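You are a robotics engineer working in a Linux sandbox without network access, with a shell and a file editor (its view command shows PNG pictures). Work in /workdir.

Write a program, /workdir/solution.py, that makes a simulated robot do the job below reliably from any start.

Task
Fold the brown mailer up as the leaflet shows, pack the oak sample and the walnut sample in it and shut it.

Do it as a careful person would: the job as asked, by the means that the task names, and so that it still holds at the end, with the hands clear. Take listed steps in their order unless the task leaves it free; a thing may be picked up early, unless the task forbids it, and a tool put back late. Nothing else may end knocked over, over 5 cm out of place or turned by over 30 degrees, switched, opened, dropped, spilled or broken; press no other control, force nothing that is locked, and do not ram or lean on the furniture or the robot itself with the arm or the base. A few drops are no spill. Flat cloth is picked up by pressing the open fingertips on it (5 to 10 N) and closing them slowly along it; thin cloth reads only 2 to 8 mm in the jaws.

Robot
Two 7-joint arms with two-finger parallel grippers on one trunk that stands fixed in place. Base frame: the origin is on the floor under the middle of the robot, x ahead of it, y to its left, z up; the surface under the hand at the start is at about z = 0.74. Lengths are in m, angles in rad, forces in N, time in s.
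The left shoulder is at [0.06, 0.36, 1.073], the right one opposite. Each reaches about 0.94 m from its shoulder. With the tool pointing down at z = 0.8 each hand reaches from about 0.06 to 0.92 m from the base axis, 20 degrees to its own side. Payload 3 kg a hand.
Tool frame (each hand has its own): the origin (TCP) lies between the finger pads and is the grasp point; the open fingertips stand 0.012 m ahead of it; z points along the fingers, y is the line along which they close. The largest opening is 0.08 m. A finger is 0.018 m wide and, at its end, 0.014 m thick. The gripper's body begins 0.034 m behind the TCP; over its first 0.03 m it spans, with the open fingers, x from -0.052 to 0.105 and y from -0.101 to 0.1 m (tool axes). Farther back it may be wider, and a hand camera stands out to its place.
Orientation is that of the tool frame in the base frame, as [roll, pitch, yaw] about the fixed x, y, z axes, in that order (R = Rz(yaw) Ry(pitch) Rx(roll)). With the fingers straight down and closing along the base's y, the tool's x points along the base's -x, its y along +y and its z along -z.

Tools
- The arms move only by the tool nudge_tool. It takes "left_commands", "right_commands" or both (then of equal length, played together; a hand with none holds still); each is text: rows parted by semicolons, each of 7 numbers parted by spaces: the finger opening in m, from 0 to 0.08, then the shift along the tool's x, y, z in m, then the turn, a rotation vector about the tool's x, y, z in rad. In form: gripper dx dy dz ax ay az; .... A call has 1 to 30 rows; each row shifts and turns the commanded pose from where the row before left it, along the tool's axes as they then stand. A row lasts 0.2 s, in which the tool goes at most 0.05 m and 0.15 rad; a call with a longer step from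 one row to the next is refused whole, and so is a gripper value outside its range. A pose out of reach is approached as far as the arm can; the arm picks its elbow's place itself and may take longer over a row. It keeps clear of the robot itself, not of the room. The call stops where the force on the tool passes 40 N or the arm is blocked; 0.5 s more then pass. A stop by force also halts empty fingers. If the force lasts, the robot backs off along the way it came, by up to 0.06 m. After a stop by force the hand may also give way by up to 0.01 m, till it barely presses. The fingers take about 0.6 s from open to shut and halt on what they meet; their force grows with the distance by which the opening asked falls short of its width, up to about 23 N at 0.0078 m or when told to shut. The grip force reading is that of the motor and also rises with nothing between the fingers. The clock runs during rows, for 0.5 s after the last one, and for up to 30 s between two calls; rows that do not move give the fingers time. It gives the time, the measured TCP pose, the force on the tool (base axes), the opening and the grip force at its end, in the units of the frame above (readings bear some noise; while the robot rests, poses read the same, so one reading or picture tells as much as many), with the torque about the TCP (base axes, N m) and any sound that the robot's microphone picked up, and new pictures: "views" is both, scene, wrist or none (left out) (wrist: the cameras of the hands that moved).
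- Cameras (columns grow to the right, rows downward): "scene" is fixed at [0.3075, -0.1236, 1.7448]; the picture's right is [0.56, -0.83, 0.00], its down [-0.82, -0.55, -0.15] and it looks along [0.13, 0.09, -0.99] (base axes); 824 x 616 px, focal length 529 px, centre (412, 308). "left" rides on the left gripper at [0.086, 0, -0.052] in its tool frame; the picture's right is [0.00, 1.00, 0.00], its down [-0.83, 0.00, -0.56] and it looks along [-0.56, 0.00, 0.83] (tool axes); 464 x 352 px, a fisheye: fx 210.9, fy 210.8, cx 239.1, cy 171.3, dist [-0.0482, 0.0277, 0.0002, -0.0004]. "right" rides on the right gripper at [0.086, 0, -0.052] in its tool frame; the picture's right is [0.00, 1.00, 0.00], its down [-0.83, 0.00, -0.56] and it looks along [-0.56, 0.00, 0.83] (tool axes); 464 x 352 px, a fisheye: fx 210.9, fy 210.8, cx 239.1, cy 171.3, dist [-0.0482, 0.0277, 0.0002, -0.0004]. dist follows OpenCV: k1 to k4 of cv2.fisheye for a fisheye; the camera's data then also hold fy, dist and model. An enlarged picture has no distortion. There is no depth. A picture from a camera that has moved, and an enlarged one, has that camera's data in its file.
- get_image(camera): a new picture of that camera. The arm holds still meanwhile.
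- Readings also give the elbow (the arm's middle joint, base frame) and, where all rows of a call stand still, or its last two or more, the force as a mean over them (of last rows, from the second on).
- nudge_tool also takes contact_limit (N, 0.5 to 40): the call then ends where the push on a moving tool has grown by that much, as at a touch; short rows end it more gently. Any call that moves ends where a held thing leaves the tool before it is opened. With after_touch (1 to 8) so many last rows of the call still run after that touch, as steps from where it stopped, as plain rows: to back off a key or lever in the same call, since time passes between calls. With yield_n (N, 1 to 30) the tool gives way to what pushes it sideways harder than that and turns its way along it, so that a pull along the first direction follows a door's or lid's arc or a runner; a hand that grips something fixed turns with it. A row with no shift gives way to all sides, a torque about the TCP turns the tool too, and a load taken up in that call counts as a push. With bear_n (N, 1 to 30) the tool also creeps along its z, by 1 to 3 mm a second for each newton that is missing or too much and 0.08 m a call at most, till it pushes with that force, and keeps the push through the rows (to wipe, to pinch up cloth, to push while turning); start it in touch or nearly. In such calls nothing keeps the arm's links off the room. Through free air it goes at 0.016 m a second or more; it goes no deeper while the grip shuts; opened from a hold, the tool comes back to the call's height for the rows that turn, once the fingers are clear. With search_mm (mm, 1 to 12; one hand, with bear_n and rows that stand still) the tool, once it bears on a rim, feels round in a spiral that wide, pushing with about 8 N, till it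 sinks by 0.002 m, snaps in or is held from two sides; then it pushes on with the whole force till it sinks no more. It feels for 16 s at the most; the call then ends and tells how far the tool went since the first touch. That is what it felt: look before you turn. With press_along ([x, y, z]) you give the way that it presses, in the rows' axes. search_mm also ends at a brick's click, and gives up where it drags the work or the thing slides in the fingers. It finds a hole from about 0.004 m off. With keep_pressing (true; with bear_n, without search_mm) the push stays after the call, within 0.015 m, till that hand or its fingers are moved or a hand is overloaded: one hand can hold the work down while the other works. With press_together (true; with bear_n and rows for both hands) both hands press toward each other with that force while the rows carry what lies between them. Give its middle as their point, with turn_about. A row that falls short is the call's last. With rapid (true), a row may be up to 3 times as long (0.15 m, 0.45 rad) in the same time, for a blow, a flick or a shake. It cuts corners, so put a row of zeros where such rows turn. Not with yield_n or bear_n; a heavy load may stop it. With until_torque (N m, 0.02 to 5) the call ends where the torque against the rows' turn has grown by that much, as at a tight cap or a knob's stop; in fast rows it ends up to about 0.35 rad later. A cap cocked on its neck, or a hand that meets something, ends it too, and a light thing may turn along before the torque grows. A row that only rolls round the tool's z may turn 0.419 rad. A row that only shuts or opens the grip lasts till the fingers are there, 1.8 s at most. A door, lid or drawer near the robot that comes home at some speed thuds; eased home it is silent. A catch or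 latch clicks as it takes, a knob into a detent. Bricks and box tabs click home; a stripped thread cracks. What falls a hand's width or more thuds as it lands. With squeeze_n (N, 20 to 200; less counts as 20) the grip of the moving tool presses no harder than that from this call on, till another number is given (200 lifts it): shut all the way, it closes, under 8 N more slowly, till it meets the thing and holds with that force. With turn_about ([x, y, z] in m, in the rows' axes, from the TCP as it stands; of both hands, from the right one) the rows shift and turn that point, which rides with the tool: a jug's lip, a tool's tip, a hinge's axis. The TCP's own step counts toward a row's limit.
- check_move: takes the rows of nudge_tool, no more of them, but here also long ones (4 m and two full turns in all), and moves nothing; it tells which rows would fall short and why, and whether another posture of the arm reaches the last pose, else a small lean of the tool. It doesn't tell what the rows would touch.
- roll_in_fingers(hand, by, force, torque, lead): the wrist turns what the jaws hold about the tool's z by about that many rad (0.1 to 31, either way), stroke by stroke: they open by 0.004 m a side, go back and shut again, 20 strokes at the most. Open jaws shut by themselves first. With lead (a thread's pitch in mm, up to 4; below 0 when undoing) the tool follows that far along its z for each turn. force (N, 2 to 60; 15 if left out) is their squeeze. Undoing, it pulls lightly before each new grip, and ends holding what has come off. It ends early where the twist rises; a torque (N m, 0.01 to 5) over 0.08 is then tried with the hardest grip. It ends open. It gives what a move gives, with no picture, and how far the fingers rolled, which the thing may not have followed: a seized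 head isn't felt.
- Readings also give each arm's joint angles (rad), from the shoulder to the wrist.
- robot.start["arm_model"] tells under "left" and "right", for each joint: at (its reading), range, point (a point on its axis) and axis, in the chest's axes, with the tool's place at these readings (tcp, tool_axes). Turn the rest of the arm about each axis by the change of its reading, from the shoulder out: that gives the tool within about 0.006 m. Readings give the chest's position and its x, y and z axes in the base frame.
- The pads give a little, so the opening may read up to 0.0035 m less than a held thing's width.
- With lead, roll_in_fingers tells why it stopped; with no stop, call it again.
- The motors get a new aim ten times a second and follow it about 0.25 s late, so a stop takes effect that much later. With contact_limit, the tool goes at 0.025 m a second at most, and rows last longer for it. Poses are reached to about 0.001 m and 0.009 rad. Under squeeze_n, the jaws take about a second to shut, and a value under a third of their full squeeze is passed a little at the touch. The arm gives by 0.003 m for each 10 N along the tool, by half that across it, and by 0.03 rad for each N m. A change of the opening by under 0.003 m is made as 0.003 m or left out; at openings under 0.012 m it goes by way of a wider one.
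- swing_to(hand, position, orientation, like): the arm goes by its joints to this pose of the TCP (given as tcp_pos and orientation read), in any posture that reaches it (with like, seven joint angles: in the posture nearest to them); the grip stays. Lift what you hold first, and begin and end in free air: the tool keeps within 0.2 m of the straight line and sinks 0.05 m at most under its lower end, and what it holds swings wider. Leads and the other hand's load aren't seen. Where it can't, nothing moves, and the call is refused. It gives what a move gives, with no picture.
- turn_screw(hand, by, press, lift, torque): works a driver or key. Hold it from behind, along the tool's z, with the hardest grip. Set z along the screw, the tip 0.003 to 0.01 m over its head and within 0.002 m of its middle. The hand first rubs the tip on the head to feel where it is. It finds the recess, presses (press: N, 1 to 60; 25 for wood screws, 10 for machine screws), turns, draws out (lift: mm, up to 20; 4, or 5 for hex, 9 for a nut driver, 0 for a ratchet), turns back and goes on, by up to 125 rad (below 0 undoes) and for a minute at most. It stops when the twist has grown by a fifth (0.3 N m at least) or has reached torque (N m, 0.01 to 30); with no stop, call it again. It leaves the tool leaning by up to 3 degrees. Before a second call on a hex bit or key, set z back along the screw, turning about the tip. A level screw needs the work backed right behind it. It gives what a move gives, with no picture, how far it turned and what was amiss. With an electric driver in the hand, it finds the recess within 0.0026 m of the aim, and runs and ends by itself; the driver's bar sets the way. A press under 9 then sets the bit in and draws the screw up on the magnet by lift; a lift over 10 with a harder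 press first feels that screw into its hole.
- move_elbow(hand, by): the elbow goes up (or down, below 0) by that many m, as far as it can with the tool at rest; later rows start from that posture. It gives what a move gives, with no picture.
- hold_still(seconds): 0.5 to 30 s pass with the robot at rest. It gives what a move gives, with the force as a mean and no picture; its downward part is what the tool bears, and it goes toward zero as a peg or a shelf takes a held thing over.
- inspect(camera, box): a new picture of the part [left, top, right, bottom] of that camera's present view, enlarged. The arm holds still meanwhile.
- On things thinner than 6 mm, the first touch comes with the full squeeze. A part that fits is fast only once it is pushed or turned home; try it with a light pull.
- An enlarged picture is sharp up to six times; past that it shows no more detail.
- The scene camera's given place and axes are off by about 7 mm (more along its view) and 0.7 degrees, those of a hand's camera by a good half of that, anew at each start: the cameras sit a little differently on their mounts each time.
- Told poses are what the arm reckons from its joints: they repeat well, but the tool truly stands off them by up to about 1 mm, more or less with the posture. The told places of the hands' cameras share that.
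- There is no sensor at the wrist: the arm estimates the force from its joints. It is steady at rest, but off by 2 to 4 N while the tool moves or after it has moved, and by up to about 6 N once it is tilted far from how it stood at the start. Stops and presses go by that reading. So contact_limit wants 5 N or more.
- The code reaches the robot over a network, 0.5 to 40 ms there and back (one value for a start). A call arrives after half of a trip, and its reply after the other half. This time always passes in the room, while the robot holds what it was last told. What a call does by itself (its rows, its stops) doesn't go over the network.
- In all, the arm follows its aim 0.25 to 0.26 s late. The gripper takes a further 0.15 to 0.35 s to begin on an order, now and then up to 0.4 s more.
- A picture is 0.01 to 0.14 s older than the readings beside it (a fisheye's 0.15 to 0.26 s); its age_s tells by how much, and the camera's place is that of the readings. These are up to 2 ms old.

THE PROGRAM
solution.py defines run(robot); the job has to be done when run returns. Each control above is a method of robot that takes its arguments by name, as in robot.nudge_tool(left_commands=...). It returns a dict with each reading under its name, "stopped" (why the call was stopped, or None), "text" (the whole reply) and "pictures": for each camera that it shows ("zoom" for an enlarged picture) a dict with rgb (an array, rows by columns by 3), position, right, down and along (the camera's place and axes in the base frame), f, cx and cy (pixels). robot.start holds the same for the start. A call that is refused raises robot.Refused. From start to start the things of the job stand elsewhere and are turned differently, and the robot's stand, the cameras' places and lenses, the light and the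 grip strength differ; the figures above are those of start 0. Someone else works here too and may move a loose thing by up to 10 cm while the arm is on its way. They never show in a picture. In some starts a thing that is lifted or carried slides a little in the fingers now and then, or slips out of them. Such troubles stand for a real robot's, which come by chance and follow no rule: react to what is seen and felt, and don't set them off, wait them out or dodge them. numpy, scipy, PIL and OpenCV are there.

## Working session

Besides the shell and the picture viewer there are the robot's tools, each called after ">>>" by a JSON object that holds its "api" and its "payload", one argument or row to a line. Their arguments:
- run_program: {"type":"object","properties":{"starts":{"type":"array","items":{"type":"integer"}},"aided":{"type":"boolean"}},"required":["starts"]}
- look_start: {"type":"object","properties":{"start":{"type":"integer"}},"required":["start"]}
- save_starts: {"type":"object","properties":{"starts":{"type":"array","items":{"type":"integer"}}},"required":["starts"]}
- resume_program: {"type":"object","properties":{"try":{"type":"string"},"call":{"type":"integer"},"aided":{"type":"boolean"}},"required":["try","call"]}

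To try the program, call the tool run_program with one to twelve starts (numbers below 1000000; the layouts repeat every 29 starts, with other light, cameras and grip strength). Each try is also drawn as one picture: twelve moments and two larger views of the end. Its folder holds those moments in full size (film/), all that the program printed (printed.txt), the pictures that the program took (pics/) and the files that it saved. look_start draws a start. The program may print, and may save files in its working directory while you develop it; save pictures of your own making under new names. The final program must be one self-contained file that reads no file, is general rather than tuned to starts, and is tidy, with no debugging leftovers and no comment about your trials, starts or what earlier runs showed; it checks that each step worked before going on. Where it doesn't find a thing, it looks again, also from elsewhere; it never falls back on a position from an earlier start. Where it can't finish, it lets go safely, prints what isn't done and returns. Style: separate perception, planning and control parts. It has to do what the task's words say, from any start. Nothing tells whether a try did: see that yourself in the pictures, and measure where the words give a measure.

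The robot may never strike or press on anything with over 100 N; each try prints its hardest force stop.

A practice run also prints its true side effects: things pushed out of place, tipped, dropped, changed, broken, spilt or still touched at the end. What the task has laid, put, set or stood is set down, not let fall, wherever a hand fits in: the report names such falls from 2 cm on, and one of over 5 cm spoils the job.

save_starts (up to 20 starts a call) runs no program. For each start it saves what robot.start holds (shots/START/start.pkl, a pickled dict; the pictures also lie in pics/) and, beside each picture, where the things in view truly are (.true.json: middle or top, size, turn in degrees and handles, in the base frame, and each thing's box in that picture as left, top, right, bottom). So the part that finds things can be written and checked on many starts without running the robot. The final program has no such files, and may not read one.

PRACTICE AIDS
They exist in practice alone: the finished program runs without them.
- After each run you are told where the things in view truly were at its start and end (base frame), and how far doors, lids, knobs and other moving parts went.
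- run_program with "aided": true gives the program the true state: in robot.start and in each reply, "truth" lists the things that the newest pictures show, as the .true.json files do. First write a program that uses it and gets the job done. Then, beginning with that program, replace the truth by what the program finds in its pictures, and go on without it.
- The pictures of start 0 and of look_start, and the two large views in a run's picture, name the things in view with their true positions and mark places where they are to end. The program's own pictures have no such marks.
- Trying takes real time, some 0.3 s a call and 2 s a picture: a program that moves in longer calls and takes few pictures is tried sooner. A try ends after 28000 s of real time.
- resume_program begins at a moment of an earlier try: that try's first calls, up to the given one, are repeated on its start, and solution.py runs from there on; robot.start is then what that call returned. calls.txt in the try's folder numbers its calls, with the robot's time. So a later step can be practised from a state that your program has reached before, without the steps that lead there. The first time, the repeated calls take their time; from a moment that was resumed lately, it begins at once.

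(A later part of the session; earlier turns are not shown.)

```bash
cd /workdir; cat src/p1*.py src/p2*.py
```

```text
# ======================================================================================
# Perception
# ======================================================================================

BENCH_HEIGHT = 740                                 # until the fingertips have felt it
CELL = 5
MAP_X, MAP_Y = np.arange(100, 1100, CELL), np.arange(-620, 720, CELL)
WARM_EDGE = .19                                    # half way from the bench's tint to the card's
MOUNT_ERROR = vec(3, 3, 3, .005, .005, .005)       # mm and rad


class Camera:
    """What is learnt about one hand camera: how it sits on its mount and how it sees the bench."""

    def __init__(self):
        self.mount = np.zeros(6)
        self.tint = None

    def learn_tint(self, chroma):
        counts, reds, blues = np.histogram2d(*chroma.reshape(-1, 2).T, bins=60, range=((-.45, .15), (-.55, .05)))
        reds, blues = reds[:-1] + .005, blues[:-1] + .005
        greenish = reds[:, None] + blues < -.14
        i, j = np.unravel_index(cv2.GaussianBlur(counts * greenish, (0, 0), 2.5).argmax(), counts.shape)
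        self.tint = vec(reds[i], blues[j])


class View:
    """One picture of a hand camera."""

    def __init__(self, picture, camera):
        self.picture, self.camera = picture, camera
        light = np.log(cv2.GaussianBlur(np.asarray(picture["rgb"], np.float32), (0, 0), .6) + 4)
        chroma = light[..., ::2] - light[..., 1:2]
        if camera.tint is None:
            camera.learn_tint(chroma)
        self.layers = np.dstack([chroma - camera.tint, light[..., 1]]).astype(np.float32)
        self.told_axes = np.c_[picture["right"], picture["down"], picture["along"]]

    @property
    def eye(self):
        return np.asarray(self.picture["position"]) * 1000 + self.told_axes @ self.camera.mount[:3]

    @property
    def axes(self):
        return self.told_axes @ Rotation.from_rotvec(self.camera.mount[3:]).as_matrix()

    def pixels(self, points):
        """The fisheye's columns and rows of these points; far outside for points out of its field."""
        p, rays = self.picture, (points - self.eye) @ self.axes
        radius = np.hypot(rays[..., 0], rays[..., 1]) + 1e-9
        angle = np.arctan2(radius, rays[..., 2])
        bent = angle * np.polyval([*p["dist"][::-1], 1], angle ** 2)
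        pixels = rays[..., :2] * (bent / radius)[..., None] * (p["f"], p["fy"]) + (p["cx"], p["cy"])
        return np.where((angle < 1.04)[..., None], pixels, -100)

    def colours(self, points):
        """Warmth and paleness against the bench, and brightness; not a number where nothing is seen."""
        pixels = self.pixels(points).astype(np.float32)
        flat = pixels.reshape(len(pixels), -1, 2) if pixels.size else np.zeros((1, 1, 2), np.float32)
        found = cv2.remap(self.layers, flat, None, cv2.INTER_LINEAR, borderValue=(np.nan,) * 3)
        return np.moveaxis(np.resize(found, (*pixels.shape[:-1], 3)), -1, 0)

    def classes(self, points):
        """Where the bench is seen, and where card or wood."""
        warm, pale, _ = self.colours(points)
        return (warm > -.2) & (warm < .13) & (abs(pale) < .11), (warm > .24) & (pale < .1)


def map_points(z):
    return lattice(MAP_X, MAP_Y, [z])[:, :, 0]


def map_cells(points):
    cells = np.rint((points[..., :2] - (MAP_X[0], MAP_Y[0])) / CELL).astype(int)
    return cells[..., 0].clip(0, len(MAP_X) - 1), cells[..., 1].clip(0, len(MAP_Y) - 1)


def carve(views, z):
    """A map at the height z: -1 where some view sees the bench, else 1 where one sees card or wood."""
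    bench, brown = np.any([view.classes(map_points(z)) for view in views], 0)
    return np.where(bench, -1, brown).astype(np.float32)


def footprint(thing, margin=0):
    """The map cells under a thing."""
    mask = np.zeros((len(MAP_X), len(MAP_Y)), np.uint8)
    rim = np.stack(map_cells(thing.rim())[::-1], -1).astype(np.int32)
    for index in range(len(thing.shape.names)):
        cv2.fillConvexPoly(mask, cv2.convexHull(rim[thing.shape.rim_panel == index]), 1)
    return cv2.distanceTransform(1 - mask, cv2.DIST_L2, 5) * CELL <= margin


def search(thing, views, taken=(), yaws=range(0, 360, 5)):
    """Try the thing all over the bench, away from the taken things. Gives the best place and its score."""
    z = thing.frame.origin[2]
    middle = Frame(vec(MAP_X.mean(), MAP_Y.mean(), z), 0)
    model = thing.at(middle)
    body = middle.local(model.face())
    ring = middle.local(map_points(z)[footprint(model, 25) & ~footprint(model, 10)])
    body, ring = body[::1 + len(body) // 200], ring[::1 + len(ring) // 200]
    levels = np.rint(body[:, 2] / 15) * 15
    maps = {level: carve(views, z + level) for level in {0, *levels}}
    free = ~np.any([footprint(other, 15) for other in taken] + [np.zeros_like(maps[0], bool)], 0)
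    reach = int(np.linalg.norm(ring, axis=1).max() / CELL) + 2
    maps = {level: np.pad(found * free, reach) for level, found in maps.items()}
    probes = [(p, level, 1 / len(body)) for p, level in zip(body, levels)] + [(p, 0, -1 / len(ring)) for p in ring]
    best = (-np.inf,)
    for yaw in yaws:
        score, axes = np.zeros(free.shape, np.float32), rotation(Z, yaw)
        for point, level, weight in probes:
            i, j = np.rint((axes @ point)[:2] / CELL).astype(int) + reach
            score += weight * maps[level][i:i + free.shape[0], j:j + free.shape[1]]
        i, j = np.unravel_index(score.argmax(), score.shape)
        best = max(best, (score[i, j] / 2, MAP_X[i], MAP_Y[j], yaw))
    return thing.at(Frame(vec(best[1], best[2], z), best[3])), best[0]


def contour(thing, view, chosen=slice(None)):
    """The panels' rims as the camera sees them: panel, point, and the step of one pixel outward."""
    shape = thing.shape
    panels = shape.rim_panel[chosen]
    points, outward = thing.placed(panels, shape.rim[chosen]), thing.turned(panels, shape.rim_normal[chosen])
    sight, normal = points - view.eye, thing.axes[panels, :, 2]
    face = -normal * np.sign(dot(sight, outward) * dot(sight, normal))[:, None]
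    step = unit(np.cross(np.cross(normal, outward), sight))
    step *= (np.sign(dot(step, outward + face)) * np.linalg.norm(sight, axis=1) / view.picture["f"])[:, None]
    return panels, points + face * shape.thickness / 2, step


def silhouette(thing, view):
    """The part of the contour that has nothing of the thing behind it or in front."""
    panels, points, step = contour(thing, view)
    for distance in (3, .6):
        clear = np.isinf(thing.first_hit(view.eye, points + distance * step))
        panels, points, step = panels[clear], points[clear], step[clear]
    return panels, points, step


def find_edges(view, points, step, reach):
    """How many pixels outward card or wood ends and the bench begins; not a number where it does not."""
    offsets = np.arange(-reach - 3, reach + 3.1, .5)
    line = points[:, None] + offsets[:, None] * step[:, None]
    bench, brown = view.classes(line)
    level = view.colours(line)[0] - WARM_EDGE
    inner, outer = level[:, 5:-6], level[:, 6:-5]
    edge = (inner > 0) & (outer <= 0) & brown[:, :-11] & bench[:, 11:]
    places = np.where(edge, offsets[5:-6] + .5 * inner / np.maximum(inner - outer, 1e-6), np.inf)
    nearest = np.take_along_axis(places, abs(places).argmin(1)[:, None], 1)[:, 0]
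    return np.where(np.isfinite(nearest), nearest, np.nan)


def fit(thing, views, hinges=(), calibrate=False, height_error=.01, reaches=(10, 6, 3, 2)):
    """Bring the thing's silhouette onto the edges in the views, by its place and the given hinges.

    With calibrate, the cameras' mounts are fitted too.
    """
    cameras = list({id(view.camera): view.camera for view in views}.values()) if calibrate else []
    spread = np.r_[15, 15, height_error, 8, [5] * len(hinges), np.tile(MOUNT_ERROR, len(cameras))]
    change = np.r_[np.zeros(4 + len(hinges)), *(camera.mount for camera in cameras)]
    start = thing
    for reach in reaches:
        rows, misses = [], []
        for view in views:
            panels, points, step = silhouette(thing, view)
            miss = find_edges(view, points, step, reach)
            gain = step / dot(step, step)[:, None]
            columns = [gain, np.radians(np.cross(points - thing.frame.origin, gain)[:, 2])]
            for hinge in hinges:
                pivot, axis = thing.hinge(hinge)
                columns.append(np.radians(np.cross(points - pivot, gain) @ axis) * thing.shape.carried_by(hinge)[panels])
            for camera in cameras:
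                effect = -np.c_[gain @ view.axes, np.cross(points - view.eye, gain) @ view.axes]
                columns.append(effect * (camera is view.camera))
            rows.append(np.column_stack(columns)[np.isfinite(miss)])
            misses.append(miss[np.isfinite(miss)])
        rows, misses, delta = np.vstack(rows), np.concatenate(misses), np.zeros(len(change))
        for scale in (.5, .35, .25, .25):
            weights = 1 / (1 + ((misses - rows @ delta) / (scale * reach)) ** 2)
            normal = rows.T * weights @ rows + np.diag(spread ** -2.)
            delta = np.linalg.solve(normal, rows.T @ (weights * misses) - change / spread ** 2)
        change = change + delta
        frame = Frame(start.frame.origin + change[:3], start.frame.yaw + change[3])
        thing = start.at(frame).folded({h: start.angle(h) + a for h, a in zip(hinges, change[4:])})
        for camera, mount in zip(cameras, change[4 + len(hinges):].reshape(-1, 6)):
            camera.mount = mount
    return thing


def support(thing, views):
    """The share of the visible silhouette that lies on an edge between brown and bench."""
    hits = tests = 0
    for view in views:
        _, points, step = silhouette(thing, view)
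        inside, outside = (view.classes(points + distance * step) for distance in (-4, 4))
        found = np.isfinite(find_edges(view, points, step, 2))
        hits += found.sum()
        tests += (found | (np.any(inside, 0) & np.any(outside, 0))).sum()
    return hits / (tests + 10)


def read_hinge(thing, views, hinge, angles):
    """The thing with this hinge at the one of the angles that agrees best with the views."""
    return thing


def follow(thing, views, hinges=(), **options):
    """The thing as it is seen near its known place; None if it is not there."""
    found = fit(thing, views, hinges, **options)
    return found if support(found, views) > .58 else None


def find(thing, views, taken=(), **options):
    """The thing as it is seen anywhere but on the taken things; None if it is nowhere."""
    taken = list(taken)
    for _ in range(4):
        guess, score = search(thing, views, taken, **options)
        found = follow(guess, views) if score > .35 else None
        if found or score <= .35:
            return found
        taken.append(guess)
    return None


class Scene:
    """What is known of the mailer and of the samples that still lie on the bench."""

    def __init__(self, robot):
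        self.robot = robot
        self.cameras = {hand: Camera() for hand in HANDS}
        self.mailer = Thing(MAILER, Frame(BENCH_HEIGHT * Z, 0))
        self.samples = []

    @property
    def height(self):
        return self.mailer.frame.origin[2]

    def set_height(self, z):
        frame = self.mailer.frame
        self.mailer = self.mailer.at(Frame(vec(*frame.origin[:2], z), frame.yaw))

    def first_views(self):
        pictures = self.robot.start["pictures"]
        return [View(pictures[hand], self.cameras[hand]) for hand in HANDS if hand in pictures]

    def look(self, hands=HANDS):
        self.robot.hold_still(seconds=.5)
        return [View(self.robot.get_image(camera=hand)["pictures"][hand], self.cameras[hand]) for hand in hands]

    def follow_mailer(self, views, hinges=(), **options):
        found = follow(self.mailer, views, hinges, **options)
        self.mailer = found or self.mailer
        return bool(found)

    def find_mailer(self, views):
        found = follow(self.mailer, views) or find(self.mailer, views)
        self.mailer = found or self.mailer
        return bool(found)

    def find_samples(self, views, count):
        self.samples, model = [], Thing(SAMPLE, Frame(self.height * Z, 0))
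        for _ in range(count):
            found = find(model, views, [self.mailer, *self.samples], yaws=range(0, 180, 10))
            if not found:
                return False
            self.samples.append(found)
        return True

    def expect(self, angles):
        self.mailer = self.mailer.folded(angles)

    def read(self, views, hinge, most=110):
        self.mailer = read_hinge(self.mailer, views, hinge, np.arange(0, most, 2))
        return self.mailer.angle(hinge)
```

```bash
cd /workdir; cat src/p3*.py src/p4*.py
```

```text
# ======================================================================================
# Planning: the hands' poses for each fold, in the mailer's frame, for a worker on the right
# ======================================================================================

FINGER_X, FINGER_Y = 9, 14                  # half a fingertip's width, and its thickness
MID = CARD / 2
LID_HINGE = vec(0, 57.5, 62.5)
LID, TUCK = 109.6, 53.9                     # their lengths


def ramp(x, xs, ys):
    return float(np.interp(x, xs, ys))


def leaning(angle, toward, camera):
    """The axes of a hand that leans toward one azimuth, with its camera on the side of another."""
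    upright = np.c_[heading(camera), heading(camera - 90), -Z]
    return rotation(heading(toward + 90), angle) @ upright


def by_corner(point, axes, x=0, y=0, gap=0):
    """The pose that puts the spot (x, y) of the fingertips' end on the point."""
    return Way(point - axes[:, 0] * x - axes[:, 1] * y, axes, gap)


def by_back(point, axes, direction, gap=0):
    """The end of the finger's back that looks along the direction is on the point."""
    return by_corner(point, axes, 0, (FINGER_Y + gap / 2) * np.sign(axes[:, 1] @ direction), gap)


def by_lead(point, axes, direction, gap=0):
    """The fingertip corner that stands out farthest along the direction is on the point."""
    x, y, _ = np.sign(direction @ axes)
    return by_corner(point, axes, FINGER_X * x, (FINGER_Y + gap / 2) * y, gap)


def standing(u, v, axes, gap):
    """The fingertips stand on the flat card."""
    return Way(vec(u, v, by_lead(CARD * Z, axes, -Z, gap).tip[2]), axes, gap)


def chain(hinge, outward, lengths, angles):
    """The end of a row of panels, the last one's direction and the normal of its inner face."""
    slopes = np.cumsum(angles)
    end = hinge + sum(length * (outward * cos(slope) + Z * sin(slope)) for length, slope in zip(lengths, slopes))
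    return end, outward * cos(slopes[-1]) + Z * sin(slopes[-1]), Z * cos(slopes[-1]) - outward * sin(slopes[-1])


def past_edge(axes, along, turned):
    """The way in which a fingertip overlaps an edge: along the finger at first, then down the panel's face."""
    share = ramp(turned, (0, 15), (0, 1))
    return (1 - share) * axes[:, 2] - share * along


def lip(hinge, outward, length, angle, preload, lean):
    """A finger's back presses on a free edge and lifts it by friction."""
    end, along, normal = chain(hinge, outward, [length], [angle])
    axes = leaning(lean, -90 * outward[1], 0)
    return by_back(end + MID * normal - preload * along + CARD * axes[:, 2], axes, -outward)


def side_hold(u, v=0, gap=70):
    """The open fingers pin a flat panel on the left."""
    return standing(-u, v, leaning(20, 180, 180), gap)


def wall_grip(u, z, angle, lean, gap):
    """The jaws stand round the front wall."""
    along = vec(0, -cos(angle), sin(angle))
    return Way(vec(u, -56.5, MID) + (z - MID) * along, rotation(X, 90 - angle) @ leaning(lean, 0, 0), gap)


def nook_pose(corner, camera, clearance):
    """The shut fingertips stand just over the bench, in an inner corner of the flat blank's outline."""
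    outward = vec(*np.sign(corner), 0)
    return by_lead(vec(*corner, .7) + clearance * outward, leaning(0, 0, camera), -outward)


def lookout(x, y):
    """A pose in the base frame from which the hand's camera sees the bench."""
    return Way(vec(x, y, 1080), leaning(20, 0, 180), 80)


LOOKOUTS = [(lookout(450, 300), lookout(450, -130)), (lookout(400, 420), lookout(400, -330)),
            (lookout(600, 220), lookout(600, -200))]
CALIBRATION_POSES = [Way(vec(190, 0, 300), leaning(0, 0, -90), 80), Way(vec(190, 40, 190), leaning(15, 180, -30), 80),
                     Way(vec(150, 90, 90), leaning(0, 0, 30), 80)]
BASE_HOLD = standing(-25, 15, leaning(42, 90, -90), 0)
FRONT_HINGE = vec(42, -56.5, MID)


def front_lip(angle, preload):
    return lip(FRONT_HINGE, -Y, 60.3, angle, preload, 10)


def front_push(angle, preload=5, overlap=0):
    """The finger gets under the front wall's edge and pushes it over."""
    axes = leaning(ramp(angle, (50, 100, 130, 145), (0, 33, 33, 26)), -90, 0)
    end, along, normal = chain(FRONT_HINGE, -Y, [60.3], [angle])
    on_edge = end - preload * along + overlap * axes[:, 2]
    on_face = FRONT_HINGE + ramp(angle, (75, 130), (50, 48)) * along
    share = ramp(angle, (62, 75), (0, 1))
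    return by_back((1 - share) * on_edge + share * on_face - MID * normal, axes, Y)


def tuck_lip(angle, preload):
    return lip(vec(25, 227.1, MID), Y, TUCK, angle, preload, 14)


def back_chain(u, angles, length=61 + LID + TUCK):
    """A point on the back wall, lid and tuck flap, so far along them."""
    lengths = np.clip(length - vec(0, 61, 61 + LID), 0, (61, LID, TUCK))
    return chain(vec(u, 56.5, MID), Y, lengths, angles)


def back_hook(angle, preload, overlap=11, gap=36):
    """The outer finger's pad lifts the tuck flap's edge, and the lid and back wall with it."""
    axes = leaning(10, 90, 0)
    end, _, normal = back_chain(0, (angle, ramp(angle, (0, 12, 25), (0, 13, 20)), ramp(angle, (0, 5, 15), (17, 26, 29))))
    return by_corner(end - MID * normal - preload * Y + overlap * axes[:, 2], axes, 0, -gap / 2, gap)


def back_pinch(angle, gap=0):
    """The jaws hold the tuck flap while the back wall stands at this angle."""
    lid, slope = ramp(angle, (24, 70), (20, 14)), ramp(angle, (24, 60, 110), (80, 90, 104))
    end, along, _ = back_chain(0, (angle, lid, slope - angle - lid))
    return Way(end - 15 * along, leaning(90 - slope, 90, 0), gap)


def back_push(angle, preload=0):
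    """The fingertips push from behind, ever nearer to the back wall's crease."""
    angles = angle, ramp(angle, (50, 110, 140, 160), (10, 14, 8, 0)), ramp(angle, (50, 110, 140), (3, 10, 0))
    lean = ramp(angle, (70, 140, 165), (28, 25, 12))
    if angle <= 90:
        end, along, normal = back_chain(15, angles)
        end = end - preload * Y + 20 * past_edge(leaning(lean, 90, -90), along, sum(angles) + lean - 85)
    else:
        end, _, normal = back_chain(15, angles, ramp(angle, (90, 130, 160), (204.5, 94.5, 56.5)))
    axes = rotation(Y, 12) @ leaning(lean, 90, -90)
    return by_corner(end - MID * normal, axes, FINGER_X, ramp(angle, (100, 130), (0, -FINGER_Y * np.sign(axes[2, 1]))))


def back_ear(angle):
    """One open finger turns the back ear in, while the hand turns with it."""
    gap, turn = 72, min(angle, 90)
    axes = rotation(Z, -turn) @ leaning(ramp(angle, (15, 60, 100, 146), (28, 16, 16, 21)), 0, 0)
    crease = vec(89.8, ramp(angle, (0, 90, 110, 146), (62, 58.5, 59, 62.5)), ramp(angle, (90, 146), (31, 36)))
    touch = crease + ramp(angle, (90, 150), (32, 42)) * heading(-angle) + MID * heading(90 - angle)
    return Way(touch + FINGER_X * heading(-turn) - gap / 2 * heading(90 - turn), axes, gap)


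def front_ear(angle):
    axes = rotation(X, ramp(angle, (0, 90, 140), (8, 0, -6))) @ leaning(17, 0, -90)
    radius, x = (ramp(angle, (0, 90), (42, 40)), -1) if angle <= 90 else (ramp(angle, (90, 146), (22, 32)), 1)
    touch = vec(89.8, -58.3, 29) + radius * heading(angle) + MID * heading(angle - 90)
    return by_corner(touch, axes, FINGER_X * x, FINGER_Y)


def lid_nudge(v):
    """The fingers stand behind the upright tuck flap."""
    return Way(vec(40, v, 205), leaning(0, 0, -90), 0)


def side_push(outer, roll, preload, overlap, lean, gap=0, v=-2):
    """A finger's back bears on the side wall's end; roll is the sum of the two creases over the outer wall."""
    end, along, normal = chain(vec(93.3, v, MID), X, (61, 6.8, 57.7), (outer, .6 * roll, .4 * roll))
    axes = leaning(lean, 180, -90)
    touch = end + ramp(outer + roll, (20, 60), (MID, -MID)) * normal - preload * along
    return by_back(touch + overlap * past_edge(axes, along, outer + roll - lean - 75), axes, -X, gap)


def side_lip(roll, preload):
    return side_push(roll / 10, roll, preload, ramp(roll, (30, 50), (CARD, 6)), 12)


def side_lift(outer):
    return side_push(outer, ramp(outer, (0, 15, 70, 91), (22, 31, 34, 40)), 0, ramp(outer, (45, 70, 91), (12, 22, 19)),
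                     ramp(outer, (0, 15, 35, 65, 85), (-15, -28, -28, -10, 0)),
                     ramp(outer, (40, 86), (0, 60)), ramp(outer, (30, 80), (-2, -9)))


def side_roll(roll):
    return side_push(91, roll, 0, ramp(roll, (40, 90), (18, 6)), 0, 60, -9)


def straddle(u, z, gap):
    """One finger is outside the side wall, the other within the box."""
    return Way(vec(u, -9, z), leaning(0, 0, -90), gap)


def lid_axes(angle):
    """The direction of the lid or tuck flap, by its angle from the upright, and its outer normal."""
    return vec(0, -sin(angle), cos(angle)), vec(0, cos(angle), sin(angle))


def wing_push(angle, clearance=0):
    """The front finger folds the wing while the rear one stays behind the lid."""
    along, normal = lid_axes(7)
    radius = ramp(angle, (110, 150), (41, 37))
    out = radius * cos(angle) + MID * sin(angle) + FINGER_X * sin(20)
    pad = radius * sin(angle) - MID * cos(angle) - ramp(angle, (72, 98), (FINGER_Y, 0)) - clearance
    gap = max(pad + 2.5, 0)
    return Way(LID_HINGE + 58 * along + (82 + out) * X + (gap / 2 - pad) * normal, rotation(X, 7) @ leaning(70, 0, 180), gap)


BACK_STOP = by_lead(vec(-68, 58, 48), leaning(44, 150, 140), -Y, 80)


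def on_tuck(lid, tuck, distance):
    """A point of the tuck flap's outer face, so far from its crease."""
    along, normal = lid_axes(lid + tuck)
    return LID_HINGE - 15 * X + LID * lid_axes(lid)[0] + distance * along + MID * normal


def tuck_press(lid, tuck):
    """The shut fingertips bear on the tuck flap's free edge, later on its face."""
    tip = on_tuck(lid, tuck, TUCK) if lid + tuck < 90 else on_tuck(lid, tuck, TUCK - FINGER_Y) - FINGER_Y * Y
    return Way(tip, leaning(0, 0, 0), 0)


def tuck_fork(lid, tuck, lean, gap):
    """The front fingertip rests on the tuck flap, the rear one stands behind the lid."""
    edge = FINGER_Y if lid + tuck - lean < 90 else 0
    return by_corner(on_tuck(lid, tuck, 30 + edge), leaning(lean, -90, 0), 0, gap / 2 + edge, gap)


def lid_press(lid, gap=66):
    """The rear fingertip rests on the lid."""
    return by_corner(on_tuck(lid, 0, -30), leaning(32, -90, 0), 0, -gap / 2, gap)


GRIP_OFFSET, GRIP_HEIGHT = 24, 6            # a sample is held so far from its middle and its underside


def sample_grip(place, offset):
    """The jaws stand round a sample, toward its nearer end. Both are given in the base frame."""
    azimuth = wrap(place.yaw - 210, 180) + 210
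    return Way(place.origin + offset * heading(azimuth) + GRIP_HEIGHT * Z, leaning(4, azimuth, azimuth), 68)


def sample_carry(u, v, z, gap=0):
    return Way(vec(u, v, z), leaning(4, -90, -90), gap)


# ======================================================================================
# Planning: where on the bench to work
# ======================================================================================

class Bench:
    """Maps of how far each cell lies inside the bench's edges, and how far from any fixed obstacle."""

    def __init__(self, views, things):
        z = things[0].frame.origin[2]
        free = cv2.morphologyEx(np.uint8(carve(views, z) < 0), cv2.MORPH_OPEN, np.ones((3, 3), np.uint8))
        for thing in things:
            free |= footprint(thing, 20)
        free = cv2.morphologyEx(free, cv2.MORPH_CLOSE, np.ones((3, 3), np.uint8))
        labels = cv2.connectedComponents(free)[1]
        free = labels == labels[map_cells(things[0].frame.origin)]
        top = self.hull(free & (carve(views, z) < 0))
        toward_robot = top.copy()
        toward_robot[0, abs(MAP_Y) < 150] = True
        self.inside = self.depth(top)
        self.room = self.depth(free | (~top & ((self.inside > -45) | self.hull(toward_robot))))

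    @staticmethod
    def hull(mask):
        filled = np.zeros(mask.shape, np.uint8)
        return cv2.fillConvexPoly(filled, cv2.convexHull(cv2.findNonZero(np.uint8(mask))), 1) > 0

    @staticmethod
    def depth(mask):
        inner, outer = (cv2.distanceTransform(np.uint8(m), cv2.DIST_L2, 5) for m in (mask, ~mask))
        return (inner - outer) * CELL


def placed_at(points, places):
    """Where the mailer-frame points lie, for each of the places (x, y, yaw)."""
    places = np.asarray(places, float)[..., None, :]
    u, v = np.asarray(points, float)[:, :2].T
    c, s = cos(places[..., 2]), sin(places[..., 2])
    return np.stack([places[..., 0] + c * u - s * v, places[..., 1] + s * u + c * v], -1)


def both_sides(*points):
    return np.array([(side * u, v) for u, v in points for side in (-1, 1)], float)


class Site(NamedTuple):
    """What a part of the work needs of its place, as points in the mailer's frame."""
    best: tuple             # the x, y and yaw that suit the arms, and how far each may stray
    slack: tuple
    borne: np.ndarray       # these must be over the bench
    low: np.ndarray         # these must be clear of the samples
    wide: np.ndarray        # and these too of all else


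BLANK = Thing(MAILER, Frame(np.zeros(3), 0)).rim()[::4, :2]
BLANK_MIDDLE = vec(0, 50, 0)
FLAT_SITE = Site((420, 100, -88), (70, 50, 9), both_sides((185, -60), (185, 60), (85, -85), (60, 300)),
                 np.r_[BLANK, both_sides((45, 315), (75, -165))],
                 np.array([(-45, 350), (0, 350), (45, 350), (290, -25), (290, 25)], float))
BOX_SITE = Site((520, 60, -90), (35, 55, 8), both_sides((235, -60), (235, 60)),
                np.r_[BLANK[abs(BLANK[:, 1]) < 60], both_sides((262, 0), (200, 110), (200, -110), (180, 180))],
                np.r_[both_sides((290, -30), (290, 30), (345, -25), (345, 25)), [(-150, 205), (-70, 205)]])


def shortfall(field, points, places, margin):
    return np.maximum(margin - field[map_cells(placed_at(points, places))].min(-1), 0)


def sample_room(sample):
    return Bench.depth(~footprint(sample))


def choose_place(bench, samples, site):
    """The x, y and yaw that best suit the arms, the bench and the samples."""
    places = lattice(range(330, 640, 10), range(-80, 260, 10), range(-104, -55, 4)).reshape(-1, 3)
    cost = (((places - site.best) / site.slack) ** 2).sum(1)
    cost += (shortfall(bench.inside, site.borne, places, 5) / 3) ** 2
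    cost += (shortfall(bench.room, np.r_[site.low, site.wide], places, 15) / 3) ** 2
    for sample in samples:
        cost += .7 * (shortfall(sample_room(sample), site.low, places, 20) > 0)
    return places[cost.argmin()]


def place_of(frame):
    return vec(*frame.origin[:2], frame.yaw)


def frame_at(place, z):
    return Frame(vec(*place[:2], z), place[2])


def slide(corners, step):
    """Places along a route through the corners, on which the blank's middle goes in straight lines."""
    def middle(yaw):
        return vec(*(rotation(Z, yaw) @ BLANK_MIDDLE)[:2], 0)

    spots, route = [corner + middle(corner[2]) for corner in corners], [corners[0]]
    for a, b in zip(spots, spots[1:]):
        count = int((np.linalg.norm((b - a)[:2]) + 3 * abs(b - a)[2]) / step) + 2
        route += [spot - middle(spot[2]) for spot in np.linspace(a, b, count)[1:]]
    return np.array(route)


def choose_route(bench, samples, start, goal):
    """A route for the flat blank: straight, or with the turn made at a roomier spot."""
    turn = wrap(goal[2] - start[2])
    options = []
    for yaw in [start[2] + turn] + [start[2] + turn - 360 * np.sign(turn)] * int(abs(turn) > 135):
        end = vec(*goal[:2], yaw)
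        options.append([start, end])
        for spot in lattice(range(340, 640, 20), range(0, 300, 30)).reshape(-1, 2):
            ends = [vec(*spot - (rotation(Z, a) @ BLANK_MIDDLE)[:2], a) for a in (start[2], yaw)]
            options.append([start, *ends, end])
    rooms = [sample_room(sample) for sample in samples]

    def cost(corners):
        route = slide(corners, 20)
        lack = shortfall(bench.room, BLANK, route, 15) + shortfall(bench.inside, [BLANK_MIDDLE], route, 120)
        return len(route) + (lack ** 2).sum() + sum(25 * shortfall(room, BLANK, route, 15).any() for room in rooms)

    return slide(min(options, key=cost), 8)


def choose_stroke(route, shoulders):
    """Two opposite inner corners that cage the blank, for the left hand and the right one,
    the side for each hand's camera, and the part of the route that the arms can follow with them."""
    def stroke(corners):
        tips = placed_at(corners, route)
        across, reach = tips[:, 0] - tips[:, 1], np.linalg.norm(tips - shoulders, axis=-1)
        fine = (across[:, 1] > .8 * abs(across[:, 0])) & (reach.min(1) > 280) & (reach.max(1) < 765)
        count = np.argmin([*fine, False])
        ray = (tips - shoulders)[count // 2]
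        cameras = np.degrees(np.arctan2(ray[:, 1], ray[:, 0])) + (135, 225) - route[count // 2][2]
        return count, across[count // 2, 1], corners, np.rint(cameras / 90) * 90

    pairs = [np.array([(side * u, v), (-side * 141.6, -57.6)])[::order]
             for u, v in ((141.6, 57.6), (82.4, 220)) for side in (-1, 1) for order in (-1, 1)]
    count, _, corners, cameras = max(map(stroke, pairs), key=lambda found: found[:2])
    if not count:
        raise Trouble("the blank lies out of reach")
    return corners, cameras, route[:count]


def swept(points, places):
    mask = np.zeros((len(MAP_X), len(MAP_Y)), bool)
    mask[map_cells(placed_at(points, places))] = True
    return mask


def choose_parking(bench, sample, others, work_area):
    """The nearest spot at the right that is clear of the work, with a free way to it."""
    points = map_points(sample.frame.origin[2])
    lack = [85 - Bench.depth(~work_area), 80 - bench.room, 60 - bench.inside, points[..., 1],
            np.linalg.norm(points[..., :2] - (60, -360), axis=-1) - 760, 340 - points[..., 0],
            *(85 - sample_room(other) for other in others)]
    way = sample.frame.origin + np.linspace(0, 1, 8)[1:, None, None, None] * (points - sample.frame.origin)
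    lack.append(55 - bench.room[map_cells(way)].min(0))
    cost = np.linalg.norm(points - sample.frame.origin, axis=-1) + (np.maximum(lack, 0) ** 2).sum(0)
    return points[np.unravel_index(cost.argmin(), cost.shape)]


# ======================================================================================
# Planning: the arms' postures
# ======================================================================================

TIP = 12                                    # the fingertips stand so far ahead of the TCP


class Arm:
    """The kinematics of one arm."""

    def __init__(self, start, hand):
        model, chest = start["arm_model"][hand], np.array(start["chest axes"])
        self.side = -1 if hand == "left" else 1
        self.zero, self.limits = np.array(model["at"]), np.array(model["range"])
        self.pivots = (np.array(model["point"]) @ chest + start["chest position"]) * 1000
        self.axes = unit(np.array(model["axis"]) @ chest)
        self.tool = Rotation.from_matrix((np.array(model["tool_axes"]) @ chest).T).as_matrix()
        self.tip = (np.array(model["tcp"]) @ chest + start["chest position"]) * 1000 + TIP * self.tool[:, 2]

    def forward(self, joints):
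        """The fingertips' place, the tool's axes, and the joints' pivots and axes."""
        turn, shift, pivots, axes = np.eye(3), np.zeros(3), [], []
        for pivot, axis, angle in zip(self.pivots, self.axes, np.degrees(joints - self.zero)):
            pivots.append(turn @ pivot + shift)
            axes.append(turn @ axis)
            turn = turn @ rotation(axis, angle)
            shift = pivots[-1] - turn @ pivot
        return turn @ self.tip + shift, turn @ self.tool, np.array(pivots), np.array(axes)

    def track(self, way, joints, like=None):
        """The joints that reach the pose by the least motion, or nearest to like, and the error left."""
        for count in range(60):
            tip, tool, pivots, axes = self.forward(joints)
            error = np.r_[way.tip - tip, 300 * tool @ turn_between(tool, way.axes)]
            jacobian = np.r_[np.cross(axes, tip - pivots).T, 300 * axes.T]
            inverse = jacobian.T @ np.linalg.inv(jacobian @ jacobian.T + 10 * np.eye(6))
            step = inverse @ error
            if like is not None and count < 50:
                step += (np.eye(7) - inverse @ jacobian) @ (vec(.3, .1, .3, .1, .5, .1, 0) * (like - joints))
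            elif abs(error).max() < .05:
                break
            joints = np.clip(joints + step * .3 / max(abs(step).max(), .3), *self.limits.T)
        return joints, np.linalg.norm(error)

    def posture(self, way, elbow):
        """The joints for a pose, with the elbow swung outward by about so many rad."""
        wrist = way.tip - 212 * way.axes[:, 2] - self.pivots[0]
        azimuth = self.side * np.arctan2(wrist[1], wrist[0])
        roll, middle = azimuth - self.side * np.arctan2(way.axes[1, 0], way.axes[0, 0]), self.limits[6].mean()
        like = vec(azimuth - elbow, .3, elbow, 2.2, 0, .7, middle + wrap(roll - middle, 2 * np.pi))
        return self.track(way, like, like)[0]

    def prepare(self, entry, ways, elbow):
        """The joints at the entry pose from which the ways can be followed, well off the joints' ends."""
        def trial(change):
            first = joints = self.posture(ways[0], elbow + change)
            merit = .12
            for way in ways:
                joints, error = self.track(way, joints)
                merit = min(merit, abs(joints[:, None] - self.limits).min() - (error > 1) * error / 50)
            return merit - .05 * abs(change), first

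        merit, joints = trial(0)
        if merit < .12:
            joints = max((trial(change) for change in (0, -.2, .2, -.4, .4, -.6)), key=lambda found: found[0])[1]
        for share in np.linspace(0, 1, 8)[1:]:
            joints = self.track(entry._replace(tip=ways[0].tip + share * (entry.tip - ways[0].tip)), joints)[0]
        return joints
```

```bash
cd /workdir; cat src/p5*.py; cat dev/harness.py; cat dev/build.py dev/load.py
```

```text
# ======================================================================================
# Control
# ======================================================================================

STIFFNESS = 3.3                             # N for each mm by which a hand is held off its aim
SAFE_HEIGHT = 320                           # over the bench, and clear of the upright lid


class Rig:
    """Moves the hands through poses in the base frame."""

    def __init__(self, robot):
        self.robot, self.reading, self.clicks = robot, robot.start, 0
        self.aim = {hand: self.measured(hand) for hand in HANDS}

    def measured(self, hand):
        axes = Rotation.from_euler("xyz", self.reading[hand + "_orientation"]).as_matrix()
        tip = np.array(self.reading[hand + "_tcp_pos"]) * 1000 + TIP * axes[:, 2]
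        return Way(tip, axes, float(np.clip(self.width(hand), 0, 80)))

    def width(self, hand):
        return self.reading[hand + "_gripper_width"] * 1000

    def lift_force(self, hand):
        return self.reading[hand + "_force"][2]

    def settle(self, hand):
        """After a stop, a swing or a release, the robot goes on from where the hand stands."""
        self.aim[hand] = self.measured(hand).grip(self.aim[hand].gap)

    def call(self, control, **arguments):
        try:
            self.reading = control(**arguments)
        except self.robot.Refused as refusal:
            raise Trouble(f"the robot refused: {refusal}")
        self.clicks += sum(line.count("click") for line in self.reading["text"].splitlines() if line.startswith("heard"))
        return self.reading["stopped"]

    def rows(self, paths, step):
        """The paths cut into rows of equal count; None in a path, or its end, holds that hand still."""
        rows = {hand: [self.aim[hand]] for hand in paths}
        for index in range(max(map(len, paths.values()))):
            legs = {}
            for hand, path in paths.items():
                a = rows[hand][-1]
                b = path[index] if index < len(path) and path[index] is not None else a
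                legs[hand] = a, b, turn_between(a.axes, b.axes)
            count = max(max(np.linalg.norm(b.back(TIP).tip - a.back(TIP).tip) / step, np.linalg.norm(turn) / .135)
                        for a, b, turn in legs.values())
            for hand, (a, b, turn) in legs.items():
                for share in np.linspace(0, 1, max(int(np.ceil(count - 1e-6)), 1) + 1)[1:]:
                    axes = a.axes @ Rotation.from_rotvec(turn * share).as_matrix()
                    rows[hand].append(Way(a.tip + share * (b.tip - a.tip), axes, b.gap))
        return {hand: ways[1:] for hand, ways in rows.items()}

    def commands(self, hand, ways):
        lines = []
        for a, b in zip([self.aim[hand], *ways], ways):
            shift = (b.back(TIP).tip - a.back(TIP).tip) @ a.axes
            lines.append(" ".join(f"{x:.6f}" for x in (b.gap / 1000, *shift / 1000, *turn_between(a.axes, b.axes))))
        return ";".join(lines)

    def move(self, paths, step=40, carrying=False, **options):
        """Follow the paths, by at most step a row. A card that slips out of the jaws does not end the move."""
        rows = self.rows(paths, step)
        while any(rows.values()):
            stop = self.call(self.robot.nudge_tool, **options,
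                             **{hand + "_commands": self.commands(hand, ways[:30]) for hand, ways in rows.items()})
            if stop:
                done = int(stop.split("row")[1].split()[0].strip(":,")) - 1 if "row" in stop else 0
                paths = {hand: rows[hand][done:] if hand in rows else [self.aim[hand]] for hand in HANDS}
                for hand in rows:
                    self.aim[hand] = self.aim[hand].grip(rows[hand][done].gap)
                for hand in HANDS:
                    self.settle(hand)
                if carrying or "left the tool" not in stop:
                    raise Trouble(stop)
                rows = self.rows(paths, 40)
                continue
            for hand, ways in rows.items():
                self.aim[hand], rows[hand] = ways[:30][-1], ways[30:]
            if "out of reach" in self.reading["text"]:
                for hand in rows:
                    self.settle(hand)
                raise Trouble("a pose was out of reach")

    def set_gap(self, hand, gap):
        self.move({hand: [self.aim[hand].grip(gap)] * 4})

    def release(self, hand, gap):
        self.set_gap(hand, gap)
        self.settle(hand)

    def swing(self, hand, way, joints):
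        stop = self.call(self.robot.swing_to, hand=hand, position=(way.back(TIP).tip / 1000).tolist(),
                         orientation=Rotation.from_matrix(way.axes).as_euler("xyz").tolist(), like=joints.tolist())
        self.settle(hand)
        if stop:
            raise Trouble(stop)

    def press(self, hand, way, force):
        """Come down slowly from just above the pose till the fingertips push with this force."""
        idle, depth = self.lift_force(hand), force / STIFFNESS
        self.move({hand: [way.up(-depth)]}, step=2)
        felt = self.lift_force(hand) - idle
        if felt < 1:
            raise Trouble("the fingers met nothing")
        if felt < force - 4:
            self.move({hand: [way.up(-depth - (force - felt) / STIFFNESS)]}, step=2)

    def feel(self, hand, way, step, **options):
        """Go toward the pose, but no farther than to a touch. Tells whether there was one."""
        try:
            self.move({hand: [way]}, step, contact_limit=8, **options)
        except Trouble as stop:
            if "as much as was asked" not in str(stop):
                raise
            return True
        return False

    def wait(self, seconds):
        self.call(self.robot.hold_still, seconds=seconds)


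class Hands:
    """Moves a working hand and a holding one in the mailer's frame.

    All poses are written for a worker on the right, and mirrored when the left hand works.
    """

    def __init__(self, robot, scene):
        self.rig, self.scene = Rig(robot), scene
        self.arms = {hand: Arm(robot.start, hand) for hand in HANDS}
        self.on_wall = False
        self.assign(1)

    def assign(self, side):
        self.side = side
        self.holder, self.worker = HANDS[::side]

    def placed(self, way):
        return self.scene.mailer.frame.out(way.on_side(self.side))

    def here(self, hand):
        return self.scene.mailer.frame.into(self.rig.aim[hand]).on_side(self.side)

    def move(self, work=(), hold=(), step=40, **options):
        paths = {self.worker: work, self.holder: hold}
        self.rig.move({hand: [way and self.placed(way) for way in path] for hand, path in paths.items() if path},
                      step, **options)

    def swing(self, hand, way, later=(), elbow=.3):
        """Swing to a pose in the base frame, in a posture that suits the later ones."""
        self.rig.swing(hand, way, self.arms[hand].prepare(way, later or [way], elbow))

    def lift(self, z):
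        """Both hands go straight up to this height over the bench."""
        paths = {hand: [aim.up(self.scene.height + z - aim.tip[2])] for hand, aim in self.rig.aim.items()
                 if aim.tip[2] < self.scene.height + z - 20}
        if paths:
            self.rig.move(paths)

    def go_to(self, ways):
        """Both hands swing to poses in the base frame, first the one that makes room for the other."""
        self.lift(SAFE_HEIGHT)
        left_first = ways[0].tip[1] - self.rig.aim["right"].tip[1] > self.rig.aim["left"].tip[1] - ways[1].tip[1]
        for hand, way in list(zip(HANDS, ways))[::1 if left_first else -1]:
            if np.linalg.norm(way.tip - self.rig.aim[hand].tip) > 10:
                self.swing(hand, way)

    def aside(self, hand, way):
        """The pose high over this one, and out at the hand's own side of the mailer."""
        side, (u, v, z) = 1 if hand == self.worker else -1, way.tip
        return way._replace(tip=vec(side * max(side * u, 190), v, max(z, SAFE_HEIGHT)))

    def stand_clear(self):
        paths = {}
        for hand in HANDS:
            way = self.here(hand)
            aside = self.aside(hand, way)
            if np.linalg.norm(aside.tip - way.tip) > 20:
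                paths[hand] = [way.up(aside.tip[2] - way.tip[2]), aside]
        if paths:
            self.move(paths.get(self.worker), paths.get(self.holder))

    def enter(self, side, work=(), hold=(), later=(), elbow=.8):
        """Swing the hands into their postures out at the sides, and follow the paths in from there."""
        self.assign(side)
        self.stand_clear()
        for hand, path, ahead in ((self.worker, work, later), (self.holder, hold, ())):
            if path:
                ways = [self.placed(way) for way in (path[-1], *ahead)]
                self.swing(hand, self.placed(self.aside(hand, path[0])), ways, elbow)
        self.move(work, hold)

    def press(self, way, force):
        self.rig.press(self.holder, self.placed(way), force)

    def take_wall(self, grip):
        """The holder shuts its jaws on the front wall and pushes the mailer down on the bench."""
        self.move(hold=[grip.back(38).shifted(v=-6), grip], step=15)
        self.on_wall, grip = True, grip.grip(0)
        self.move(hold=[grip] * 4)
        if not 1 < self.rig.width(self.holder) < 8:
            raise Trouble("the front wall is not between the jaws")
        self.move(hold=[grip.up(-2), grip.up(-5)], step=2)

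    def leave_wall(self):
        self.rig.settle(self.holder)
        self.rig.release(self.holder, 70)
        self.on_wall, way = False, self.here(self.holder).shifted(v=-26)
        self.move(hold=[way, way.back(36), way.back(45).shifted(v=-44)], step=20)

    def back_off(self):
        """Let go of whatever is held, and draw both hands back along their fingers."""
        for hand in (self.worker, self.holder):
            self.rig.settle(hand)
            if hand == self.holder and self.on_wall:
                self.leave_wall()
            elif self.here(hand).tip[2] < SAFE_HEIGHT - 60:
                if self.rig.width(hand) > self.rig.aim[hand].gap + 1:
                    self.rig.release(hand, min(self.rig.width(hand) + 12, 80))
                self.rig.move({hand: [self.rig.aim[hand].back(55)]}, step=15)


# ---------------------------------------------------------------- development harness
import pickle, time, sys, os
np.set_printoptions(precision=1, suppress=True, linewidth=200)
OPT = dict(oracle=False, until=None, resume=None, dump=True, hook=None)
#OPTIONS
T0 = time.time()
class Proxy:
    def __init__(s, robot):
        s.r = robot; s.start = robot.start; s.Refused = robot.Refused; s.n = 0; s.truth = {}; s.t = 0; s.note(robot.start)
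    def note(s, r):
        t = r.get('truth') or []
        if isinstance(t, dict): t = t.get('things', t)
        for a in t: s.truth[a['name']] = dict(a, n=s.n)
        s.t = r.get('time', s.t)
    def __getattr__(s, k):
        f = getattr(s.r, k)
        def g(**kw):
            r = f(**kw); s.n += 1; s.note(r)
            if r.get('stopped'): print('   stop', s.n, r['stopped'][:120])
            odd = [l for l in r['text'].split('\n') if not l.startswith(('time', 'left_', 'right_', 'chest', 'left joints', 'right joints', 'truth', 'stops so', 'stopped'))]
            if odd and k != 'get_image' and not r.get('stopped'): print('   note', s.n, ' | '.join(odd)[:200])
            return r
        return g
    def angles(s, age=99999):
        return {k[13:].replace('lid wing', 'wing'): a['now'] for k, a in s.truth.items() if 'now' in a and 'mailer' in k and s.n - a['n'] <= age}
    def frame(s):
        m = s.truth.get('brown mailer')
        if not m: return None
        a = [(0, 0)]; b = [m['centre'][:2]]
        for k, p in MAILER.panels.items():
            t = s.truth.get('brown mailer ' + k.replace(' wing', ' lid wing'))
            if t and s.n - t['n'] < 3 and p.pivot and (p.parent == 'base' or t['pivot'][2] < .7425):
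                v = {'ear': 87.8 * np.sign(p.outline[0][1]), 'ing': 170.8}.get(k[-3:], p.pivot[1]); a.append((p.pivot[0], v)); b.append(t['pivot'][:2])
        a = np.array(a, float); b = np.array(b) * 1e3; yaw = m['yaw']
        if len(a) > 2:
            A = a - a.mean(0); B = b - b.mean(0); yaw = np.degrees(np.arctan2((A[:, 0] * B[:, 1] - A[:, 1] * B[:, 0]).sum(), (A * B).sum()))
        return Frame(vec(*(b.mean(0) - rotation(Z, yaw)[:2, :2] @ a.mean(0)), 740.3), yaw)
def short(k): return k if k == 'lid' else ''.join(w[0] for w in k.split())
def pack(views): return [({k: v for k, v in w.picture.items() if k != 'truth'}, w.camera.mount.copy(), w.camera.tint.copy()) for w in views]
def run(robot):
    P = Proxy(robot)
    if OPT['resume']:
        S = pickle.load(open(OPT['resume'], 'rb')); P.start = {**S['start'], **robot.start}; P.n = S['n']; P.truth = S['truth']
    job = Job(P); sc = job.scene; cur = ['']; skip = 0
    if OPT['resume']:
        skip = S['index']; sc.mailer = Thing(MAILER, Frame(*S['frame']), S['angles']); sc.samples = [Thing(SAMPLE, Frame(*f)) for f in S['samples']]
        for h in HANDS: sc.cameras[h].mount, sc.cameras[h].tint = S['cams'][h]; job.rig.aim[h] = Way(*S['aim'][h])
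        job.bench = Bench.__new__(Bench); job.bench.__dict__.update(S['bench']); job.__dict__.update(S['job'])
    look = sc.look
    def logged_look(hands=HANDS):
        v = look(hands); f = P.frame()
        if OPT['dump']: pickle.dump(dict(views=pack(v), truth=dict(P.truth), n=P.n, frame=f and tuple(f), angles=P.angles(), fresh=P.angles(2), step=cur[0], est=(tuple(sc.mailer.frame), sc.mailer.angles)), open('look_%03d.pkl' % P.n, 'wb'))
        return v
    sc.look = logged_look
    def err():
        f = P.frame()
        return '' if f is None else 'err %s %.1f' % (f.local(sc.mailer.frame.origin), wrap(sc.mailer.frame.yaw - f.yaw))
    fm = sc.follow_mailer
    def logged_follow(views, *a, **k):
        ok = fm(views, *a, **k); print('   follow', P.n, ok, 'sup %.2f' % support(sc.mailer, views), err()); return ok
    sc.follow_mailer = logged_follow
    rd = sc.read
    def logged_read(views, hinge, *a, **k):
        got = rd(views, hinge, *a, **k); true = P.angles().get(hinge)
        print('   read', hinge, '%.0f' % got, 'true', true, '' if hinge in P.angles(2) else '(old)')
        if OPT['oracle'] and hinge in P.angles(2): sc.expect({hinge: true}); return true
        return got
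    sc.read = logged_read
    steps = list(job.steps()); job.steps = lambda: steps[skip:]; att = job.attempt; index = [skip]
    def logged_attempt(title, *a):
        cur[0] = title; ok = att(title, *a); index[0] += 1
        print('%s n%d t%.0f real%.0f %s at %s %s |' % (title, P.n, P.t, time.time() - T0, ok, place_of(sc.mailer.frame), err()), ' '.join('%s=%.0f' % (short(k), a) for k, a in sorted(P.angles().items()) if abs(a) > 1))
        if title == 'find the things': print('   places', job.flat_place, job.box_place, [place_of(s.frame) for s in sc.samples])
        if title.startswith('calib'): print('   mounts', *[c.mount * (1, 1, 1, 1e3, 1e3, 1e3) for c in sc.cameras.values()], 'z', sc.height)
        sys.stdout.flush()
        if ok: pickle.dump(dict(start={k: P.start[k] for k in ('arm_model', 'chest axes', 'chest position')}, n=P.n, truth=P.truth, index=index[0], frame=tuple(sc.mailer.frame), angles=sc.mailer.angles,
            samples=[tuple(s.frame) for s in sc.samples], cams={h: (c.mount, c.tint) for h, c in sc.cameras.items()}, aim={h: tuple(w) for h, w in job.rig.aim.items()}, bench=job.bench.__dict__,
            job={k: v for k, v in job.__dict__.items() if isinstance(v, (int, float, bool, np.ndarray, list, set, dict))}), open('state_%03d.pkl' % P.n, 'wb'))
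        if OPT['until'] and title.startswith(OPT['until']): raise SystemExit
        return ok
    job.attempt = logged_attempt
    if OPT['hook']: OPT['hook'](job, P)
    try: job.run()
    except SystemExit: pass
import sys; sys.path.insert(0,'/workdir/dev'); import load
# build.py final | build.py "python statements that set OPT"
a=sys.argv[1] if len(sys.argv)>1 else ''
s=load.source()
if a!='final': s+=open('/workdir/dev/harness.py').read().replace('#OPTIONS',a)
compile(s,'solution.py','exec'); open('/workdir/solution.py','w').write(s); print(len(s.splitlines()),'lines')
import glob,types,sys,json,pickle,numpy as np
def source(): return ''.join(open(f).read() for f in sorted(glob.glob('/workdir/src/p*.py')))
def load():
    open('/workdir/dev/final.py','w').write(source()); sys.path.insert(0,'/workdir/dev'); import final; return final
def shot_truth(s):
    D={}
    for c in ('scene','left','right'):
        t=json.load(open(f'/workdir/shots/{s}/pics/000_{c}.true.json')); t=t.get('things',t) if isinstance(t,dict) else t
        D.update({a['name']:a for a in t})
    return D
np.set_printoptions(precision=2,suppress=True,linewidth=200)
```

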